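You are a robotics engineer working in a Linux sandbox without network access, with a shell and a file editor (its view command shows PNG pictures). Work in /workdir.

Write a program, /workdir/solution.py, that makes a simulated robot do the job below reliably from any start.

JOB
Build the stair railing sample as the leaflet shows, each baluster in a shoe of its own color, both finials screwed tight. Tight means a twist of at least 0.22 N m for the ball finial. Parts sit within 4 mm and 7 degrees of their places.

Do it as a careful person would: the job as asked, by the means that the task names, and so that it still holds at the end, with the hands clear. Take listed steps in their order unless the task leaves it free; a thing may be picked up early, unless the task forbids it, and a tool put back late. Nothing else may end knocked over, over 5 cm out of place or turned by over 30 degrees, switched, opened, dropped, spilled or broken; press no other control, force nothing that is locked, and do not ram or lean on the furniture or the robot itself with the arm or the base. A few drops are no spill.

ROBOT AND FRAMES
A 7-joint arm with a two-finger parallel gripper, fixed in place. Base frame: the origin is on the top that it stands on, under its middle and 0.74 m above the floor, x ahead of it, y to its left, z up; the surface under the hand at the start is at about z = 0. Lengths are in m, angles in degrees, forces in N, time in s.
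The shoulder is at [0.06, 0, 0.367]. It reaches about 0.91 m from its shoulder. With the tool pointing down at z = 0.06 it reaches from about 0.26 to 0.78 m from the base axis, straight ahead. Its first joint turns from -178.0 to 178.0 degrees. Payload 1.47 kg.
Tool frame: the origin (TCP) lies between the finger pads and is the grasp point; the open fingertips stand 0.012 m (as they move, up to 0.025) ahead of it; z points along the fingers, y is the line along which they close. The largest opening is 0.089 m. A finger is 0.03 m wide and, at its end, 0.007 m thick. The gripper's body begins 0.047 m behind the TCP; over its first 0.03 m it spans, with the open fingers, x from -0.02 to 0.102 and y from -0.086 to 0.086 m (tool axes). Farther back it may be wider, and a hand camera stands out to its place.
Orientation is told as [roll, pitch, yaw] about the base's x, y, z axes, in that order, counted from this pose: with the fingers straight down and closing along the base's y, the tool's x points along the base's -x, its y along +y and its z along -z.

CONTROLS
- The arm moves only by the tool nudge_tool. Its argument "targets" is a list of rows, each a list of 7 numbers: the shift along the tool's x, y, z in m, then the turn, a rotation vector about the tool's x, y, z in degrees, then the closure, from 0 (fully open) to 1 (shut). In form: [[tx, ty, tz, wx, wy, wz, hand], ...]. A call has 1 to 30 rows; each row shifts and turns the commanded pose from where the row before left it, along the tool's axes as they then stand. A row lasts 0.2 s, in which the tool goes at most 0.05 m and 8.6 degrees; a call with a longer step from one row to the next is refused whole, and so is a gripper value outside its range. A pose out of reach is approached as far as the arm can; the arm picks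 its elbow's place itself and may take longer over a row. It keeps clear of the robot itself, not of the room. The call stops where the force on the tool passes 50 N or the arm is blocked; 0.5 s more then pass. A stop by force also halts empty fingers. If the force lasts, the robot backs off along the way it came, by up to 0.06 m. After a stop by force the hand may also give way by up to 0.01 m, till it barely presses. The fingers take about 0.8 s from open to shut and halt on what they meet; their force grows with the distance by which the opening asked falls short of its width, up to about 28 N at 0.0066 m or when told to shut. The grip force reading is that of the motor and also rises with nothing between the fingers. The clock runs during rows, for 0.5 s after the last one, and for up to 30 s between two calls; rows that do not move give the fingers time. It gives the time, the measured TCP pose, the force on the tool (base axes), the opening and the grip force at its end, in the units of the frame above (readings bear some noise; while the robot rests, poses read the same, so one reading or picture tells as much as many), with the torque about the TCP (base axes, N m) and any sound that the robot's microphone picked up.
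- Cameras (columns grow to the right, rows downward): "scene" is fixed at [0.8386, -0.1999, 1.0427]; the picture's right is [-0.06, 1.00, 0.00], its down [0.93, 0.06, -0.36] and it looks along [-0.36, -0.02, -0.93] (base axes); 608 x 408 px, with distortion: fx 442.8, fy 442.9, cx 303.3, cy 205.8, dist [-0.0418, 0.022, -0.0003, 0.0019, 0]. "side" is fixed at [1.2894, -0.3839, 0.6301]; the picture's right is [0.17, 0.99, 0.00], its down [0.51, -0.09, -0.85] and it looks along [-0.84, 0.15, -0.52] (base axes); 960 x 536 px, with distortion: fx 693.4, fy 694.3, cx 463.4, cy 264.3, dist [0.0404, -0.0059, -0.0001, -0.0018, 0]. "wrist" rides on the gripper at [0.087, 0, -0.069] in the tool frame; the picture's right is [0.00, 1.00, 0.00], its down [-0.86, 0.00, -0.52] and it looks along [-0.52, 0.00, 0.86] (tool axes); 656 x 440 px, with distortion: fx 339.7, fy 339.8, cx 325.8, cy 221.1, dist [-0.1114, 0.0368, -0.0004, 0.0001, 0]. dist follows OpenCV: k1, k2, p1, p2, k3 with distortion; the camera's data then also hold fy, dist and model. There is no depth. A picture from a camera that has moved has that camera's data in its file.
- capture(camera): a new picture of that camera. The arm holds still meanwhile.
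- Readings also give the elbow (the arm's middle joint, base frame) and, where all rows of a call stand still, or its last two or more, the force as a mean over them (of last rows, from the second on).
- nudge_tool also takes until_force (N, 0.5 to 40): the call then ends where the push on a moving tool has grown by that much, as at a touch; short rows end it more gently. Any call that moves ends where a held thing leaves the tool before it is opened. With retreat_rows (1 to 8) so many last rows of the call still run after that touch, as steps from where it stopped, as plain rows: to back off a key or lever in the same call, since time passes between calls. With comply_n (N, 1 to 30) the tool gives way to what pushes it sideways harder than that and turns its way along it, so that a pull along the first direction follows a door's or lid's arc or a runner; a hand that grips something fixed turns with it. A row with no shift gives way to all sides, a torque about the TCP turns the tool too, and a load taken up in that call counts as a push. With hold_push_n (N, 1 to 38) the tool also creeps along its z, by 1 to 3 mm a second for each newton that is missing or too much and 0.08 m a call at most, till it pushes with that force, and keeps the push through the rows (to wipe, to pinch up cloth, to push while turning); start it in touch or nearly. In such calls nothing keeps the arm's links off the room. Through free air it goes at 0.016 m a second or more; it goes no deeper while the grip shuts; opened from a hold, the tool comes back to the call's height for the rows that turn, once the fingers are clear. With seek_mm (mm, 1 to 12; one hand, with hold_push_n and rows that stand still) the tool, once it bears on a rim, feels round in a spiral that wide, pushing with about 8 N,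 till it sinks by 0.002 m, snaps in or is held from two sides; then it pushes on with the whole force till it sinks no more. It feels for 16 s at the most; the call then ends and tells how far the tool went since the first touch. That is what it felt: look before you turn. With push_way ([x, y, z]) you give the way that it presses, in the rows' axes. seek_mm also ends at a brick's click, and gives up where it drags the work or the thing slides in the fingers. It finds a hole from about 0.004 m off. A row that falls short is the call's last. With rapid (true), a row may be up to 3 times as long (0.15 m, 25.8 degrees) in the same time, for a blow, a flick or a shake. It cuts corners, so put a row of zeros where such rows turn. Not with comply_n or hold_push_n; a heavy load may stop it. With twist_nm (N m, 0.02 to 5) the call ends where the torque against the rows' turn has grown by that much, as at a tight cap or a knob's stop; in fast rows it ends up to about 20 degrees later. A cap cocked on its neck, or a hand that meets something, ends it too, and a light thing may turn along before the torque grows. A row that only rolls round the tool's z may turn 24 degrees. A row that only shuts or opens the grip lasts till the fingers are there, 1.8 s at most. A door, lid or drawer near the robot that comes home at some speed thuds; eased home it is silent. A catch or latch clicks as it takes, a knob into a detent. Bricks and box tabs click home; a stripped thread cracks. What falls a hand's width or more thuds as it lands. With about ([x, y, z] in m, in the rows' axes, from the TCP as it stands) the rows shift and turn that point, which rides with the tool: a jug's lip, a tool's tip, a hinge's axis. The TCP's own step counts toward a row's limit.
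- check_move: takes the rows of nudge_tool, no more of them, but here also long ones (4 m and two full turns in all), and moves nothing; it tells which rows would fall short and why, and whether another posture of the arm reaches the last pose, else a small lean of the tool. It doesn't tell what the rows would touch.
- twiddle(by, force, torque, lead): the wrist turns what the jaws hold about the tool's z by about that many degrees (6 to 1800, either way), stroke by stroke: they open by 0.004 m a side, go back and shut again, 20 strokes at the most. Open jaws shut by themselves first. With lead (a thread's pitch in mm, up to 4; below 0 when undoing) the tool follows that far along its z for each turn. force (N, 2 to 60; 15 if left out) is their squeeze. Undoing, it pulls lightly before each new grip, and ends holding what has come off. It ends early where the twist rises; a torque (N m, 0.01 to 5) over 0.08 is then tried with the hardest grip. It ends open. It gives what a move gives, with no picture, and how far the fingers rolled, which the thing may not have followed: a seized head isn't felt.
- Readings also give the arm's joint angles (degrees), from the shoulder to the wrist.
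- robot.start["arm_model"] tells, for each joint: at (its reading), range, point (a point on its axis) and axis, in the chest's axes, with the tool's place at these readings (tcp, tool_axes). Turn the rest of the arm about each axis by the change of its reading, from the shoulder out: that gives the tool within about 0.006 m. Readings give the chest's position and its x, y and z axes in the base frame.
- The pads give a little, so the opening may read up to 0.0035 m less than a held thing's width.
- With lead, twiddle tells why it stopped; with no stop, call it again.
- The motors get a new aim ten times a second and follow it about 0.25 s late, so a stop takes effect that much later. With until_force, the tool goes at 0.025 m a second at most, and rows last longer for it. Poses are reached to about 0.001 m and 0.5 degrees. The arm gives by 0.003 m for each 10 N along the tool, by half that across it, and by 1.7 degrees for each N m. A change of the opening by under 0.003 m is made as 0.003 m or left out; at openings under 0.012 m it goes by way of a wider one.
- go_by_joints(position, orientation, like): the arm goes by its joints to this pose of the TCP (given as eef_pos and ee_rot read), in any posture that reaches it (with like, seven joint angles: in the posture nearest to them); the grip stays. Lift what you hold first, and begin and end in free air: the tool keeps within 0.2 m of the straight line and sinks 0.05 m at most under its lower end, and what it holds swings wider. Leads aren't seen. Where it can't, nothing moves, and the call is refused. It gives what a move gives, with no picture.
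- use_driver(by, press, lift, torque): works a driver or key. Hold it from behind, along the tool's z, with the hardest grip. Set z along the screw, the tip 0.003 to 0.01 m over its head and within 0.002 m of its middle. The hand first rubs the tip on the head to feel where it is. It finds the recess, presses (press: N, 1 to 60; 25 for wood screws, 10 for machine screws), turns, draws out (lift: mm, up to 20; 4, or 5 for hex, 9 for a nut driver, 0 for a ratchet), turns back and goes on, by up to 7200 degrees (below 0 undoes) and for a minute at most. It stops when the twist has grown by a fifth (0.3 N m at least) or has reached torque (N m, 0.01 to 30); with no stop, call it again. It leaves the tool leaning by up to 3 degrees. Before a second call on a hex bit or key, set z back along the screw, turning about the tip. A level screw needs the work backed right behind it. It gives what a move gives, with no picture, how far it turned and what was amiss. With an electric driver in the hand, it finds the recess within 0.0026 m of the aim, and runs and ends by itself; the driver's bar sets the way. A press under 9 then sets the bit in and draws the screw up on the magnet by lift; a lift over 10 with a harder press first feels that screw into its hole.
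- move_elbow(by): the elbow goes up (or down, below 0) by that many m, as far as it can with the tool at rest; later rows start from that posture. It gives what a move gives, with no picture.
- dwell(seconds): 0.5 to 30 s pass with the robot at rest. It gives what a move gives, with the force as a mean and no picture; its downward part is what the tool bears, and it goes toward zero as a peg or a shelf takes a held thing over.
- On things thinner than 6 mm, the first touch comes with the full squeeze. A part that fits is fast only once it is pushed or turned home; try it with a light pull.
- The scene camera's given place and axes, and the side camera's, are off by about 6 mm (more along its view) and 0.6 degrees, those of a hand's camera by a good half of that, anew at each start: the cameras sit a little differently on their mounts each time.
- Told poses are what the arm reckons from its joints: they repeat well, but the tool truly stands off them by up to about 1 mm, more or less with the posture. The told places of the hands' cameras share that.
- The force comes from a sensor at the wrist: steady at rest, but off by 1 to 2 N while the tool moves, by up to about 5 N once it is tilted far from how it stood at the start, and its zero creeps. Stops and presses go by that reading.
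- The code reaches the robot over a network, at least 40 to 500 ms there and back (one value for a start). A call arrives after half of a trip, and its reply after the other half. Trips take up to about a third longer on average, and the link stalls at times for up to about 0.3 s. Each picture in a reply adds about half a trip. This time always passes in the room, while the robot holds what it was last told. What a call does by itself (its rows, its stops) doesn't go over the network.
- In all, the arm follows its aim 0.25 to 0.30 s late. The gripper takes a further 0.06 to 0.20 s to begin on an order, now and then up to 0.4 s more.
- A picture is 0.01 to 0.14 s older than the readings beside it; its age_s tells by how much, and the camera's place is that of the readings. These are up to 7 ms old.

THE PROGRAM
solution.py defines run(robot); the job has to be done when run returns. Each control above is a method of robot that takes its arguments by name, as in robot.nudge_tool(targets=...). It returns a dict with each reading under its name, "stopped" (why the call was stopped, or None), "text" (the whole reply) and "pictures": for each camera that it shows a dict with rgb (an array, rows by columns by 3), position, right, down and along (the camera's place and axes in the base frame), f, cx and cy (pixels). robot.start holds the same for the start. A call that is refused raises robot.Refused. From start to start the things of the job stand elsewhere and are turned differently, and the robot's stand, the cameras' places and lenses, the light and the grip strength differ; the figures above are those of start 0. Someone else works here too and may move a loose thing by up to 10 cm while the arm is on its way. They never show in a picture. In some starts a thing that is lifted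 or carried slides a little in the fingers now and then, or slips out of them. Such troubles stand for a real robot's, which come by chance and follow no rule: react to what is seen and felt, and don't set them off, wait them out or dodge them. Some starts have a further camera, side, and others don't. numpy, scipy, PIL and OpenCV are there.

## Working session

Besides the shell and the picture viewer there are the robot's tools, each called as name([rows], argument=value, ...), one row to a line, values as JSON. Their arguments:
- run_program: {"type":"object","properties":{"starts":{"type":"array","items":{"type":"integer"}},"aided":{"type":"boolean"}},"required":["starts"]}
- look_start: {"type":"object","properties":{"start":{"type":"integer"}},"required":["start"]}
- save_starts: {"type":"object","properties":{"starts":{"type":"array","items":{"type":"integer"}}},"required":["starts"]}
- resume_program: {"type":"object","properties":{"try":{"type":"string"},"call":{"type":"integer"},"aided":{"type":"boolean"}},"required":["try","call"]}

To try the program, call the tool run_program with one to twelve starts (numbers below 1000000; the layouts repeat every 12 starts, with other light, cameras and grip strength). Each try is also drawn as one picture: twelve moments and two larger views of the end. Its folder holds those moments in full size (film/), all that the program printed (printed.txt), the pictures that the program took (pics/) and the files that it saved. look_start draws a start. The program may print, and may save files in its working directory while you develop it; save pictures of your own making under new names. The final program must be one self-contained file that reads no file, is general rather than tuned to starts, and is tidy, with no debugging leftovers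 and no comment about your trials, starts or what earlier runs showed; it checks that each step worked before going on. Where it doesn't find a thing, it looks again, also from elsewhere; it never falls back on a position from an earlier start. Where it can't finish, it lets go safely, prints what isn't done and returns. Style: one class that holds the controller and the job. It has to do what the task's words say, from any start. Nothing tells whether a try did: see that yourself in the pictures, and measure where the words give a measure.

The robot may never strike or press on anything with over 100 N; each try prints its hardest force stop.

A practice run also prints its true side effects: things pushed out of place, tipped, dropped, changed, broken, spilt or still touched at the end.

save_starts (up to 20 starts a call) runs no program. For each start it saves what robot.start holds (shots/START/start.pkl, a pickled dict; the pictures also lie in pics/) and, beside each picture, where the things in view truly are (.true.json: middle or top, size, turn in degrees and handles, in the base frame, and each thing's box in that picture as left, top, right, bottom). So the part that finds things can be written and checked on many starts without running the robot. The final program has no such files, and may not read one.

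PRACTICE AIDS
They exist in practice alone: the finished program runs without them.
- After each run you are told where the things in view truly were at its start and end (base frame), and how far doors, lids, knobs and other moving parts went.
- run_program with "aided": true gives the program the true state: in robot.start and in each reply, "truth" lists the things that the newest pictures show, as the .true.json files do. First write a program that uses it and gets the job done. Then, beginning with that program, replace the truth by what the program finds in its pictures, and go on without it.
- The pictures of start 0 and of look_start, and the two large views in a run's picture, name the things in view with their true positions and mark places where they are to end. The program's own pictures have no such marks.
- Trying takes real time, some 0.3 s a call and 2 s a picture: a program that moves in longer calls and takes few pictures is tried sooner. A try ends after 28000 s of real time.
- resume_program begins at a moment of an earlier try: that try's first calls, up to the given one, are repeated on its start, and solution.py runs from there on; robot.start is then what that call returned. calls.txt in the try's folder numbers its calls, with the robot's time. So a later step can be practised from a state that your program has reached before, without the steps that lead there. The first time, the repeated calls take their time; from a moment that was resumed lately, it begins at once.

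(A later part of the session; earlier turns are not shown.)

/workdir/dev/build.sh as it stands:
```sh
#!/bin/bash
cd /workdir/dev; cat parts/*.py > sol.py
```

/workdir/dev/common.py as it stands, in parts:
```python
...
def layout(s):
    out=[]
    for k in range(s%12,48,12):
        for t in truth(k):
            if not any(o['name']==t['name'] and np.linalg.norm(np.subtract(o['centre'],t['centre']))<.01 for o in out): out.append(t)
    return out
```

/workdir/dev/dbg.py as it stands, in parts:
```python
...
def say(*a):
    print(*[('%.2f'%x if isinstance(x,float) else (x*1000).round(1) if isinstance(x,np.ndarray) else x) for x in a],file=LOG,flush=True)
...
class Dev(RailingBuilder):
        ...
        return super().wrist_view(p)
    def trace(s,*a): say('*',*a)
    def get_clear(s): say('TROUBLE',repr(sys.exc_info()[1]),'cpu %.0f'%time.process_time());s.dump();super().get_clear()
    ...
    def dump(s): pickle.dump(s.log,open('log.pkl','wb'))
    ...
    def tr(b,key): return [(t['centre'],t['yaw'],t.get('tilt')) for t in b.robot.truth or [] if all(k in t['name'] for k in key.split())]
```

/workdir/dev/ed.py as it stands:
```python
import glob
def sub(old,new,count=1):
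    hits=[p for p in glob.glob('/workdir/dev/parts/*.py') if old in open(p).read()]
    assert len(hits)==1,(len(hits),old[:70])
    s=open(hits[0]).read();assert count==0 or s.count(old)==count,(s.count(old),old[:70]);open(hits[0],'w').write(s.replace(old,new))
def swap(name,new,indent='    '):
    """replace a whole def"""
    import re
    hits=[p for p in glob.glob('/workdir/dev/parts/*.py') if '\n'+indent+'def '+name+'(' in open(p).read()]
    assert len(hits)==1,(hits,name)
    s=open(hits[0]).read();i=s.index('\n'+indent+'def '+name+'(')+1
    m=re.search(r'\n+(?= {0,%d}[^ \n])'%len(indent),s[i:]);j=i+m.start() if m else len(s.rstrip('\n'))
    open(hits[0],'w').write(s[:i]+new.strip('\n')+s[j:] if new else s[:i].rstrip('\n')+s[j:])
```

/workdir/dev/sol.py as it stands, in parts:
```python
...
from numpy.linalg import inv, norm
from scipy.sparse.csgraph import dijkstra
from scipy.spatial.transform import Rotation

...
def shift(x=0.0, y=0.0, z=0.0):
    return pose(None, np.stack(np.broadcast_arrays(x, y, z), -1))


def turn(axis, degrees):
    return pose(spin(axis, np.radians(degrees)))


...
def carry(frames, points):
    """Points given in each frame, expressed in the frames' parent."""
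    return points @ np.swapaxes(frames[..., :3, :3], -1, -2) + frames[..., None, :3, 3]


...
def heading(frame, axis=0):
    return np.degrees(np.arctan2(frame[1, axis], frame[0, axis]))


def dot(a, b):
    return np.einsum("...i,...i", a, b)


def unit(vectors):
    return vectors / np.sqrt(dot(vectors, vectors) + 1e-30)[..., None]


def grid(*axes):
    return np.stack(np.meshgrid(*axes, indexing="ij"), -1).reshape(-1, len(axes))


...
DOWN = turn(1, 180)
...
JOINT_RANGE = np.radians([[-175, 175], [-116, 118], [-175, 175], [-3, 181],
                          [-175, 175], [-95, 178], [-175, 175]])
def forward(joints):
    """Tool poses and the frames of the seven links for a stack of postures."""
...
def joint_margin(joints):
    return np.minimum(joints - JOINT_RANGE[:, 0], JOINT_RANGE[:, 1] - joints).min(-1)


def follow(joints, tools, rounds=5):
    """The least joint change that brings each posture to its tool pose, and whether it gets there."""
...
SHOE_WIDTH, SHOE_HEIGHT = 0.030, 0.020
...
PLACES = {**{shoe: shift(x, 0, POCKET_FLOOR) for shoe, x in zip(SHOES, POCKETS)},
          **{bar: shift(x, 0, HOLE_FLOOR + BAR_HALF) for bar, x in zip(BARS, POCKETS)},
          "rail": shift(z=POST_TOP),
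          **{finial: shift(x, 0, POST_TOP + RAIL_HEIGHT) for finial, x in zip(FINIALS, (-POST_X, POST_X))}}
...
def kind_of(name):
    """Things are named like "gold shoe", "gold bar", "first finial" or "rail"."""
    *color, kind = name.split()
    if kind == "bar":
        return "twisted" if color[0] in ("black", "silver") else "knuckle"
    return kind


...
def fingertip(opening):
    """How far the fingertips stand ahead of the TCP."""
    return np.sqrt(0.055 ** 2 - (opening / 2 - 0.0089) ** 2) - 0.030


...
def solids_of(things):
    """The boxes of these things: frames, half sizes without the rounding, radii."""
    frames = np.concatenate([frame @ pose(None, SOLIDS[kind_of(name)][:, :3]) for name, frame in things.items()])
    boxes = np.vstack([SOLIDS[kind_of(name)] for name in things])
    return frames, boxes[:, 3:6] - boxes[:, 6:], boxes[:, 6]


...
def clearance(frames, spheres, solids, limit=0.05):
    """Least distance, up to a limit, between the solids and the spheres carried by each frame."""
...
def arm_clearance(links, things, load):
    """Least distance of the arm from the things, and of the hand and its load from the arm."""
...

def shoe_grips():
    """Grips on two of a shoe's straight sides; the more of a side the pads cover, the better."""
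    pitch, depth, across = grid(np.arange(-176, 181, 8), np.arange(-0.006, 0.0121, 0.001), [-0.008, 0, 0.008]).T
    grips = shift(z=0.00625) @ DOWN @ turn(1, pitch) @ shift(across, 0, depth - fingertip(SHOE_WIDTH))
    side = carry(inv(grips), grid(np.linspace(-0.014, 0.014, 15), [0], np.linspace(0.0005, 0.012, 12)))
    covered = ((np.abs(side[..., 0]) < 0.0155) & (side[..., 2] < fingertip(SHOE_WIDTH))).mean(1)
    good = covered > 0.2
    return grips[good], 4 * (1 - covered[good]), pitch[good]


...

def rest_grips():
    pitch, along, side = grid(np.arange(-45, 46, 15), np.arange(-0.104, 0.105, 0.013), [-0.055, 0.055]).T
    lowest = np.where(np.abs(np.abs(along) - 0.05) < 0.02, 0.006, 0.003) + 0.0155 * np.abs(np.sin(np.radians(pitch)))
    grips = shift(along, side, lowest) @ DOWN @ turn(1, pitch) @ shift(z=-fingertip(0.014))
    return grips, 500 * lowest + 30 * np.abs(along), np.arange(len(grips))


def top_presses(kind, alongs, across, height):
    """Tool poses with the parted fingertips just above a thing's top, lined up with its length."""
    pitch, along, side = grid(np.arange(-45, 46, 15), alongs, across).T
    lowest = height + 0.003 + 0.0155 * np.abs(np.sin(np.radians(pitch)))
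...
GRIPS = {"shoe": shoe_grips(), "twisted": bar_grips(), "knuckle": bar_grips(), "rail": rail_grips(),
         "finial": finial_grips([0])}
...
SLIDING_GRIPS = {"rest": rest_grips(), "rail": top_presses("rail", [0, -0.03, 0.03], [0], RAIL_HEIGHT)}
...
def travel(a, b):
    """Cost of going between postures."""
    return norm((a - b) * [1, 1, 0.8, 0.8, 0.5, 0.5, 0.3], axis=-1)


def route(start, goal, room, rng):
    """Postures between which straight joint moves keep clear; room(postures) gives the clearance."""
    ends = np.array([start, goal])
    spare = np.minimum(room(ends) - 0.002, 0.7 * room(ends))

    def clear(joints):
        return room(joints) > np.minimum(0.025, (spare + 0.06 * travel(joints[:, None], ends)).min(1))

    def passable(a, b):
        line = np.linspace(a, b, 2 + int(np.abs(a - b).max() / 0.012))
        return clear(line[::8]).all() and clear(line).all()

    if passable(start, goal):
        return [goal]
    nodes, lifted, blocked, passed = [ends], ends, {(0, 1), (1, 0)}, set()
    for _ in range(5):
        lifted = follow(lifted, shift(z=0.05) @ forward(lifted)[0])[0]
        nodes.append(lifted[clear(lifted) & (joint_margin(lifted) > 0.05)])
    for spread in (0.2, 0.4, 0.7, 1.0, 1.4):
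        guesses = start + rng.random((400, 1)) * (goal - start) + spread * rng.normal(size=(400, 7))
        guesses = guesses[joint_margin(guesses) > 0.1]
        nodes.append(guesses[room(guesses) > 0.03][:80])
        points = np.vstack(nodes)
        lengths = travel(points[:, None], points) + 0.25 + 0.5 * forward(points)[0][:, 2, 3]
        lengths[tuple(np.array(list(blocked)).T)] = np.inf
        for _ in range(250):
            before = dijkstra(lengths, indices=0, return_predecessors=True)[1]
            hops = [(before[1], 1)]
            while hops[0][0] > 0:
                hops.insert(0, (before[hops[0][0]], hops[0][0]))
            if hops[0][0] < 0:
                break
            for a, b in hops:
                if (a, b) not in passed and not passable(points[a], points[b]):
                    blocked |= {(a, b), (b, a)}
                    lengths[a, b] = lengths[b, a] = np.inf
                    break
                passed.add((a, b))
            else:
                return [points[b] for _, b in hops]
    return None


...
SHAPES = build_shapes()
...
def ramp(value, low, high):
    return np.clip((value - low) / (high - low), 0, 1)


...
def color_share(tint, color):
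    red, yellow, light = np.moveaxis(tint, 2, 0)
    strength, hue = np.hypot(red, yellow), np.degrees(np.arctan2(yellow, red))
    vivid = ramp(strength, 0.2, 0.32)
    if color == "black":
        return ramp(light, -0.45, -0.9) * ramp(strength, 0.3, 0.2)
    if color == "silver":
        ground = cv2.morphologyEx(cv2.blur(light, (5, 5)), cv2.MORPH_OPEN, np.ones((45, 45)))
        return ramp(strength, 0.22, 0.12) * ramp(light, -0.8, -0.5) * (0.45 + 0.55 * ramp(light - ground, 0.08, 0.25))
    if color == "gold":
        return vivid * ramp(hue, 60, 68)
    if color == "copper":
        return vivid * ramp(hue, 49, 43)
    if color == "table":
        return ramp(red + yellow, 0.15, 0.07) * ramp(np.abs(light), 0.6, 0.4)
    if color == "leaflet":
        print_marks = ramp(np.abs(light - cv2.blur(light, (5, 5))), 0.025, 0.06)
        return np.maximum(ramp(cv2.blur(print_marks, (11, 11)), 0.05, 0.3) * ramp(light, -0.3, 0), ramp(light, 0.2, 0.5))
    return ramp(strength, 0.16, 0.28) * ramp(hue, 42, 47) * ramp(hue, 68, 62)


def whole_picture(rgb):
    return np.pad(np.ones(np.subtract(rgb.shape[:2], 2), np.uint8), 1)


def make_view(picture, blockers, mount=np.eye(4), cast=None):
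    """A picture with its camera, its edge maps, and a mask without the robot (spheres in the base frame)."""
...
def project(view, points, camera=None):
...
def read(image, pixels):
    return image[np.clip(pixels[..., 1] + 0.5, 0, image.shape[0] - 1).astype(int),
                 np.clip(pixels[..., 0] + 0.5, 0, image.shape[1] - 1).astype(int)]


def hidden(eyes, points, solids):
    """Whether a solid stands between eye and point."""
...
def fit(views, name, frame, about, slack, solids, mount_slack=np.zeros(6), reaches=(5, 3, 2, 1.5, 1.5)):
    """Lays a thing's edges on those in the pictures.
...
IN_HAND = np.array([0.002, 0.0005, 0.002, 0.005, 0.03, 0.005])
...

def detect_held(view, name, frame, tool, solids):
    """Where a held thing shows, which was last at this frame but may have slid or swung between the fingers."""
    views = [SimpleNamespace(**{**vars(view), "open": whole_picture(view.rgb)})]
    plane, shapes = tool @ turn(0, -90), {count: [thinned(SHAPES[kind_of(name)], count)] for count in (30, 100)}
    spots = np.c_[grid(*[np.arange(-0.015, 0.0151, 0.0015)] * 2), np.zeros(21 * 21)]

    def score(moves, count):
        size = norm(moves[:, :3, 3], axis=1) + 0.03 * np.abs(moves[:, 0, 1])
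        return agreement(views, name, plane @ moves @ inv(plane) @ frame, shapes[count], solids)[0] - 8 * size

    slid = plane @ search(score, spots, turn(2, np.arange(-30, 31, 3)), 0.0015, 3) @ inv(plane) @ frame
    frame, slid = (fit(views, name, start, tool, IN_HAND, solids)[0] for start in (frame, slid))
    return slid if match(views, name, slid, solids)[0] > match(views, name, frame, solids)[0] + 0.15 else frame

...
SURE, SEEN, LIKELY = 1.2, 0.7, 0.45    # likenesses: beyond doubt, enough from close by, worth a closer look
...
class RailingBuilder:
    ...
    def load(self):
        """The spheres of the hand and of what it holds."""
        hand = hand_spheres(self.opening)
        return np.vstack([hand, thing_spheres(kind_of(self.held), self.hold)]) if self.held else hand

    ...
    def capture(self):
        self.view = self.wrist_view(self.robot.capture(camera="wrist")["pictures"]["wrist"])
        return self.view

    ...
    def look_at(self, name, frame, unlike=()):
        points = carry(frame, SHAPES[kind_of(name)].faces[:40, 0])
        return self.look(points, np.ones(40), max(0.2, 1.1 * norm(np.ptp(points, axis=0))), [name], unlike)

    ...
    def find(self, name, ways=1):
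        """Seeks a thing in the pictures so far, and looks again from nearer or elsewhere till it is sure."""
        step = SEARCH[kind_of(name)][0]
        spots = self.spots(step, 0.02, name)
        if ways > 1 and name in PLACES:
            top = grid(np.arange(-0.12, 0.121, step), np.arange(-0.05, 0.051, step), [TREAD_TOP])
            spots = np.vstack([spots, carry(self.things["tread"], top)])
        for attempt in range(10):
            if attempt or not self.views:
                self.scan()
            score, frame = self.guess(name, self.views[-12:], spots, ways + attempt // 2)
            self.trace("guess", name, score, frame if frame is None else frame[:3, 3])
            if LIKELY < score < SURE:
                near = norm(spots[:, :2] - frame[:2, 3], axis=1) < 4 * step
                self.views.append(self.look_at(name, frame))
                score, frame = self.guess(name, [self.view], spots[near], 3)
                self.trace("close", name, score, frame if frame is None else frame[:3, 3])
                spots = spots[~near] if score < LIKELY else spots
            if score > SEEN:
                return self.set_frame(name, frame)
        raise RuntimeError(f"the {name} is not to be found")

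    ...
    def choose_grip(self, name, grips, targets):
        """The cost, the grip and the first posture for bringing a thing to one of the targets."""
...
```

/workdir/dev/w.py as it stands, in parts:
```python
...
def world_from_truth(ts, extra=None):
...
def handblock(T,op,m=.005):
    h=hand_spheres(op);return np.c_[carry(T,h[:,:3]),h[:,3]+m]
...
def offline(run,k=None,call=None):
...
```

View /workdir/out/a.png

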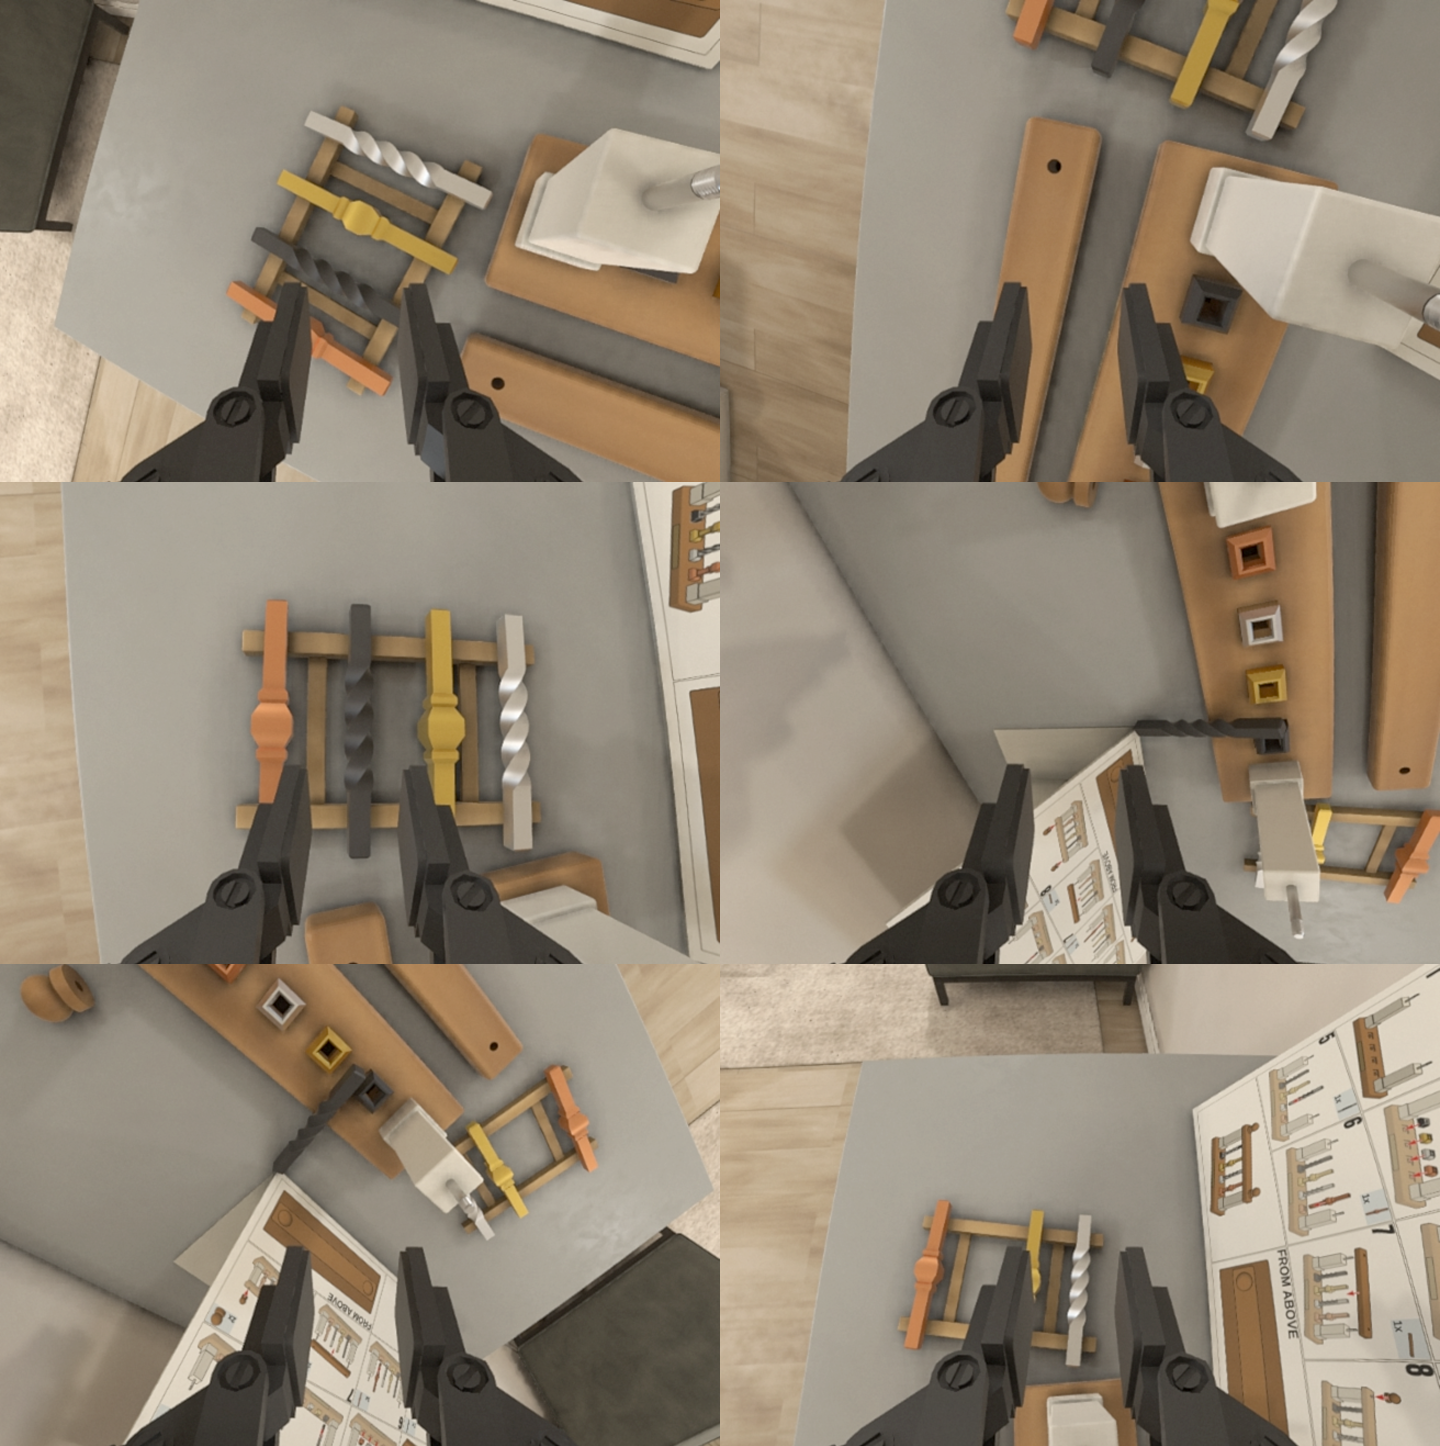

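```bash
cd /workdir/dev; cat > k1.py <<'E'
from w import *
# darkness of true black things in start pictures and logs
import glob
for run in sorted(glob.glob('../runs/02[01]*')):
    L=pickle.load(open(run+'/log.pkl','rb'));s=int(run.split('start')[1]);W=world_from_truth(layout(s),1)
    out={'black bar':[],'black shoe':[],'gap':[]}
    for l in L[:14]:
        v=make_view(l['p'],handblock(l['tool'],l['opening'],.004),L[-1]['mount'],L[-1]['cast'])
        for n in ('black bar','black shoe'):
            sh=SHAPES[kind_of(n)];eye=carry(inv(W[n]),v.camera[None,:3,3])[0];f=sh.faces[dot(unit(eye-sh.faces[:,0]),sh.faces[:,1])>.5]
            P=carry(W[n],f[:,0]);uv=project(v,P);ok=(read(v.open,uv)>0)&~hidden(v.camera[:3,3],P,solids_of({m:G for m,G in W.items() if m not in(n,'table')}))
            if ok.mean()>.7: out[n].append(np.percentile(read(v.tint,uv[ok])[:,2],[50,80]))
    print(run[-10:],{k:np.round(np.array(x).T,2).tolist() for k,x in out.items() if x})
L=pickle.load(open('../runs/021_start3/log.pkl','rb'));l=L[38];v=make_view(l['p'],handblock(l['tool'],l['opening'],.004),l['mount'],l['cast'])
print(v.tint[300,300:370:4,2],v.tint[200,330:400:4,2])
E
OMP_NUM_THREADS=1 python k1.py
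```

```text
020_start0 {'black bar': [[-1.22, -1.01, -1.25, -1.02, -1.36, -1.02, -0.91], [-0.78, -0.9, -0.75, -0.93, -1.33, -0.99, -0.87]], 'black shoe': [[-1.05, -1.35, -1.21, -1.19, -0.76, -1.17], [-0.87, -0.94, -0.74, -0.76, -0.56, -0.85]]}
020_start2 {'black bar': [[-0.97, -1.05, -0.98], [-0.91, -0.98, -0.92]], 'black shoe': [[-1.63, -1.13, -1.23, -1.03, -1.45, -1.24, -1.39], [-1.09, -0.82, -0.48, -0.87, -0.89, -1.04, -1.0]]}
021_start0 {'black bar': [[-1.27, -1.01, -1.26, -1.22, -1.02, -0.99], [-0.78, -0.89, -0.78, -0.77, -0.98, -0.96]], 'black shoe': [[-1.05, -1.38, -1.26, -1.25, -1.2, -1.42, -0.97, -1.2], [-0.86, -1.01, -1.15, -0.78, -0.77, -1.04, -0.62, -0.76]]}
021_start1 {'black bar': [[-1.05, -1.31, -1.17, -1.07, -1.09], [-0.94, -0.75, -0.89, -0.96, -0.95]], 'black shoe': [[-1.42, -1.51, -1.43, -1.29, -1.02], [-1.06, -1.27, -1.28, -1.1, -0.99]]}
021_start3 {'black bar': [[-1.12, -1.18, -1.04], [-0.97, -1.0, -0.95]], 'black shoe': [[-1.18, -1.35, -1.3, -1.29, -1.18, -0.95, -0.02], [-0.96, -1.01, -0.88, -0.77, -0.75, -0.69, -0.0]]}
021_start4 {'black bar': [[-0.89, -1.2, -0.88, -1.05, -1.1], [-0.76, -0.94, -0.82, -0.93, -0.96]], 'black shoe': [[-1.17, -1.48, -1.43, -1.3], [-0.98, -0.84, -1.06, -0.85]]}
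021_start5 {'black bar': [[-0.99, -1.01, -1.05, -0.98], [-0.87, -0.93, -0.98, -0.91]], 'black shoe': [[-1.05, -1.15, -1.11], [-0.99, -0.91, -0.71]]}
021_start7 {'black bar': [[-1.03, -0.96, -1.06, -1.12], [-0.95, -0.92, -1.02, -1.01]], 'black shoe': [[-0.97, -1.24, -1.18], [-0.74, -0.75, -0.72]]}
[-0.24  -0.458 -0.595 -1.307 -0.924 -0.576 -0.542 -0.544 -0.534 -0.506 -0.481 -0.516 -0.572 -0.685 -0.599 -0.349 -0.778 -0.811] [-0.59  -1.324 -0.962 -0.664 -0.616 -0.593 -0.574 -0.564 -0.56  -0.576 -0.585 -0.63  -0.723 -0.55  -0.384 -0.384 -0.368 -0.331]
```

```bash
cd /workdir/dev; cat > d3.py <<'E'
from w import *
import time
b,L=offline('021_start5',call=70);n='gold shoe'
c,g,q=b.choose_grip(n,GRIPS['shoe'],b.things['tread']@PLACES[n])
load_,solids=b.load(),solids_of(b.things)
def parts(j):
    tools,links=forward(j);return np.array([clearance(tools,load_,solids),arm_clearance(links,b.things,load_),0.45*(tools[:,2,:3]@load_[:,:3].T+tools[:,2,3:]-load_[:,3]).min(1)])
room=lambda j:parts(j).min(0)
print(parts(np.linspace(b.joints,q,12)))
for k in(1,10,100,400):
    t=time.time();room(np.linspace(b.joints,q,k));print(k,time.time()-t)
R=np.random.default_rng(0).uniform(*JOINT_RANGE.T,(3000,7));P=parts(R);print((P>.03).mean(1),(P.min(0)>.03).mean())
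pickle.dump((b.things,b.joints,q,load_),open('/tmp/route1.pkl','wb'))
E
OMP_NUM_THREADS=1 python d3.py
```

```text
grip gold shoe 10.243 0.0 2.333 4.465
[[ 0.038 -0.011 -0.052 -0.018 -0.023 -0.029 -0.044 -0.041 -0.052 -0.025  0.012  0.041]
 [ 0.031  0.031 -0.015 -0.021 -0.032 -0.019 -0.04  -0.042  0.008  0.031  0.031  0.031]
 [ 0.046 -0.005 -0.024 -0.015 -0.013 -0.014 -0.008  0.003  0.007  0.004  0.005  0.035]]
1 0.005837678909301758
10 0.0068607330322265625
100 0.009743690490722656
400 0.018803834915161133
[0.529 0.35  0.878] 0.29733333333333334
```

```bash
cd /workdir/dev; cat > e1.py <<'E'
from ed import *
swap('route','''
def route(start, goal, room, rng):
    """Postures between which straight joint moves keep clear; room(postures) gives the clearance."""
    ends = np.array([start, goal])
    spare = np.minimum(room(ends) - 0.002, 0.7 * room(ends))

    def advance(a, b):
        """The posture up to which the straight way from a to b is clear."""
        line = np.linspace(a, b, 2 + int(np.abs(a - b).max() / 0.012))
        clear = room(line) > np.minimum(0.025, (spare + 0.06 * travel(line[:, None], ends)).min(1))
        return b if clear.all() else line[int(0.8 * np.argmin(clear))]

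    def grow(tree, target):
        branch = min(tree, key=lambda stops: travel(stops[-1], target))
        tree.append(branch + [advance(branch[-1], target)])
        return tree[-1]

    def shorten(stops):
        if len(stops) == 1:
            return []
        farthest = next(k for k in range(len(stops) - 1, 0, -1) if k == 1 or advance(stops[0], stops[k]) is stops[k])
        return [stops[farthest]] + shorten(stops[farthest:])

    if advance(start, goal) is goal:
        return [goal]
    trees, raised = ([[start]], [[goal]]), ends
    for attempt in range(900):
        if attempt < 10:
            raised = follow(raised, shift(z=0.025) @ forward(raised)[0])[0]
            target = raised[attempt % 2]
        else:
            guesses = start + rng.random((60, 1)) * (goal - start) + min(0.15 + attempt / 150, 1.5) * rng.normal(size=(60, 7))
            target = guesses[np.argmax((room(guesses) > 0.028) & (joint_margin(guesses) > 0.1))]
        one = grow(trees[attempt % 2], np.clip(target, *(JOINT_RANGE + [0.05, -0.05]).T))
        other = grow(trees[1 - attempt % 2], one[-1])
        if other[-1] is one[-1]:
            return shorten((one + other[-2::-1])[::-1 if attempt % 2 else 1])
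    return None
''','')
sub("from scipy.sparse.csgraph import dijkstra\n","")
sub("ramp(light, -0.45, -0.9)","ramp(light, -0.6, -0.9)")
E
python e1.py; sh build.sh; cat > d4.py <<'E'
from w import *
import time
things,a,q,load_=pickle.load(open('/tmp/route1.pkl','rb'));solids=solids_of(things)
def room(j):
    tools,links=forward(j);return np.array([clearance(tools,load_,solids),arm_clearance(links,things,load_),0.45*(tools[:,2,:3]@load_[:,:3].T+tools[:,2,3:]-load_[:,3]).min(1)]).min(0)
rng=np.random.default_rng(0)
def test(a,q):
    t=time.time();s=route(a,q,room,rng)
    if s is None: print('FAIL %.1f'%(time.time()-t));return
    S=np.array([a]+s);tr=np.vstack([forward(np.linspace(x,y,20))[0][:,:3,3] for x,y in zip(S,S[1:])])
    print('t %.1f hops %d len %.1f direct %.1f maxz %.2f (%.2f) path %.2f'%(time.time()-t,len(s),travel(S[1:],S[:-1]).sum(),travel(a,q),tr[:,2].max(),tr[[0,-1],2].max(),norm(np.diff(tr,axis=0),axis=1).sum()))
for k in range(6): test(a,q)
L=pickle.load(open('../runs/021_start5/log.pkl','rb'));J=np.array([l['joints'] for l in L]);J=J[room(J)>.01]
for k in range(25): test(*J[rng.choice(len(J),2,replace=False)])
E
OMP_NUM_THREADS=1 python d4.py
```

```text
t 3.0 hops 5 len 7.8 direct 3.8 maxz 0.51 (0.13) path 2.36
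t 3.5 hops 5 len 6.6 direct 3.8 maxz 0.51 (0.13) path 1.83
t 3.1 hops 5 len 6.6 direct 3.8 maxz 0.39 (0.13) path 1.71
t 4.1 hops 4 len 6.2 direct 3.8 maxz 0.52 (0.13) path 1.78
t 4.7 hops 6 len 7.3 direct 3.8 maxz 0.41 (0.13) path 1.63
t 2.9 hops 5 len 6.5 direct 3.8 maxz 0.43 (0.13) path 2.19
t 1.3 hops 2 len 2.9 direct 2.6 maxz 0.30 (0.30) path 0.89
t 1.4 hops 4 len 4.1 direct 2.6 maxz 0.53 (0.12) path 1.67
t 0.0 hops 1 len 1.5 direct 1.5 maxz 0.32 (0.29) path 0.54
t 0.0 hops 1 len 2.0 direct 2.0 maxz 0.35 (0.32) path 0.69
t 0.1 hops 3 len 1.4 direct 1.3 maxz 0.22 (0.17) path 0.30
t 0.0 hops 1 len 1.4 direct 1.4 maxz 0.34 (0.34) path 0.24
t 0.2 hops 2 len 1.8 direct 1.3 maxz 0.36 (0.16) path 0.56
t 2.0 hops 3 len 3.2 direct 2.8 maxz 0.17 (0.17) path 0.33
t 1.2 hops 3 len 3.4 direct 2.7 maxz 0.51 (0.20) path 0.90
t 1.3 hops 3 len 3.8 direct 2.6 maxz 0.33 (0.20) path 1.11
t 0.0 hops 1 len 1.4 direct 1.4 maxz 0.34 (0.34) path 0.24
t 0.1 hops 2 len 1.7 direct 1.5 maxz 0.31 (0.31) path 0.59
t 0.6 hops 2 len 2.7 direct 2.6 maxz 0.30 (0.30) path 0.40
t 0.2 hops 2 len 3.0 direct 2.1 maxz 0.35 (0.35) path 1.04
t 0.1 hops 2 len 2.9 direct 2.7 maxz 0.32 (0.32) path 0.43
t 0.0 hops 1 len 1.8 direct 1.8 maxz 0.31 (0.29) path 0.56
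t 1.1 hops 2 len 3.7 direct 3.3 maxz 0.33 (0.29) path 0.92
t 0.9 hops 2 len 2.5 direct 2.3 maxz 0.24 (0.24) path 0.49
t 0.0 hops 1 len 0.2 direct 0.2 maxz 0.13 (0.13) path 0.06
t 0.5 hops 3 len 2.6 direct 2.3 maxz 0.17 (0.17) path 0.51
t 0.0 hops 1 len 1.5 direct 1.5 maxz 0.20 (0.20) path 0.27
t 0.3 hops 2 len 1.9 direct 1.5 maxz 0.17 (0.17) path 0.54
t 0.2 hops 2 len 1.8 direct 1.3 maxz 0.36 (0.16) path 0.56
t 0.1 hops 2 len 2.9 direct 2.7 maxz 0.32 (0.32) path 0.43
t 0.0 hops 1 len 1.5 direct 1.5 maxz 0.37 (0.35) path 0.44
```

```bash
cd /workdir/dev; cat > e2.py <<'E'
from ed import *
swap('shoe_grips','''
def covered(grips, width, points):
    """For each grip, the share of these points on a thing's side that the pads cover."""
    side = carry(inv(grips), points)
    return ((np.abs(side[..., 0]) < 0.0155) & (side[..., 2] < fingertip(width))).mean(1)


def shoe_grips():
    """Grips on two of a shoe's straight sides; the more of a side the pads cover, the better."""
    pitch, depth, across = grid(np.arange(-176, 181, 8), np.arange(-0.006, 0.0121, 0.001), [-0.008, 0, 0.008]).T
    grips = shift(z=0.00625) @ DOWN @ turn(1, pitch) @ shift(across, 0, depth - fingertip(SHOE_WIDTH))
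    cover = covered(grips, SHOE_WIDTH, grid(np.linspace(-0.014, 0.014, 15), [0], np.linspace(0.0005, 0.012, 12)))
    good = cover > 0.2
    return grips[good], 4 * (1 - cover[good]), pitch[good]
''','')
swap('rest_grips','''
def rest_grips():
    """Grips on one of the rest's two battens."""
    pitch, along, side = grid(np.arange(-45, 46, 15), np.arange(-0.104, 0.105, 0.0104), [-0.055, 0.055]).T
    lowest = np.where(np.abs(np.abs(along) - 0.05) < 0.02, 0.006, 0.0025) + 0.0155 * np.abs(np.sin(np.radians(pitch)))
    grips = shift(along, side, lowest) @ DOWN @ turn(1, pitch) @ shift(z=-fingertip(0.014))
    cover = covered(grips, 0.014, grid(np.arange(-0.097, 0.0971, 0.001), [0], np.linspace(0, 0.0105, 12)))
    good = cover > 0.03
    return grips[good], (0.2 / np.maximum(cover, 0.03) + 20 * np.abs(along))[good], np.flatnonzero(good)
''','')
swap('detect_held','''
def detect_held(view, name, frame, tool, solids):
    """Where a held thing shows, which was last at this frame but may have slid or swung between the fingers."""
    views = [SimpleNamespace(**{**vars(view), "open": whole_picture(view.rgb)})]
    return fit(views, name, frame, tool, IN_HAND, solids)[0]
''','')
sub("if LIKELY < score < SURE:","if score > LIKELY and (score < SURE or ways > 1):")
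sub("self.views.append(self.look_at(name, frame))","self.views.append(self.look_at(name, frame, self.views[-1:]))")
E
python e2.py; sh build.sh; python - <<'E'
import sol,numpy as np
g,c,f=sol.SLIDING_GRIPS['rest'];np.set_printoptions(precision=3,suppress=True,linewidth=200)
print(len(g),np.c_[g[:,0,3],np.degrees(np.arcsin(g[:,0,2])),c][g[:,1,3]>0][::3].T)
E
python - <<'E'
import re
s=open('dbg.py').read()
s=s.replace('''    def trace(s,*a)''','''    def capture(s):
        v=super().capture()
        th=dict(s.things)
        if s.held: th[s.held]=s.tool@s.hold
        for n,F in th.items():
            key={'rail':'handrail','rest':'baluster rest','tread':'stair tread'}.get(n) or ('finial' if 'finial' in n else n.split()[0]+' shoe' if 'shoe' in n else n.split()[0]+' '+kind_of(n) if 'bar' in n else None)
            T=s.tr(key) if key else []
            if not T: continue
            c=carry(F,np.array([[0,0,{'shoe':.01,'rail':.014,'finial':.0235,'tread':.098,'rest':.006}.get(kind_of(n),0)]]))[0]
            t=min(T,key=lambda t:norm(c-t[0]));d=t[0]-c
            if n==s.held: say('  TRUEHOLD',n,s.tool[:3,:3].T@d,'tilt',t[2],'est %.0f'%np.degrees(np.arccos(min(F[2,2],1))),'yaw',t[1],'est %.0f'%heading(F))
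            elif norm(d)>.004 and (len(T)>1 or 'finial' not in n or norm(d)<.02): say('  OFF',n,d,'tilt',t[2])
        return v
    def trace(s,*a)''')
open('dbg.py','w').write(s)
E
```

```text
162 [[ -0.09   -0.018   0.055  -0.096  -0.023   0.008   0.081  -0.027   0.004   0.077  -0.104  -0.073  -0.042  -0.01    0.021   0.052   0.083  -0.098  -0.066   0.006   0.079  -0.071   0.002   0.033
   -0.076  -0.003   0.028]
 [ 45.     45.     45.     30.     30.     30.     30.     15.     15.     15.      0.      0.      0.      0.      0.      0.      0.    -15.    -15.    -15.    -15.    -30.    -30.    -30.
  -45.    -45.    -45.   ]
 [  7.696   5.85    7.534   8.164   5.526   5.795   7.19    3.536   3.328   4.805   7.858   3.133   3.851   1.885   2.093   4.059   3.397   8.238   4.555   3.099   4.576   7.043   5.65    5.795
    8.283   6.494   6.619]]
```

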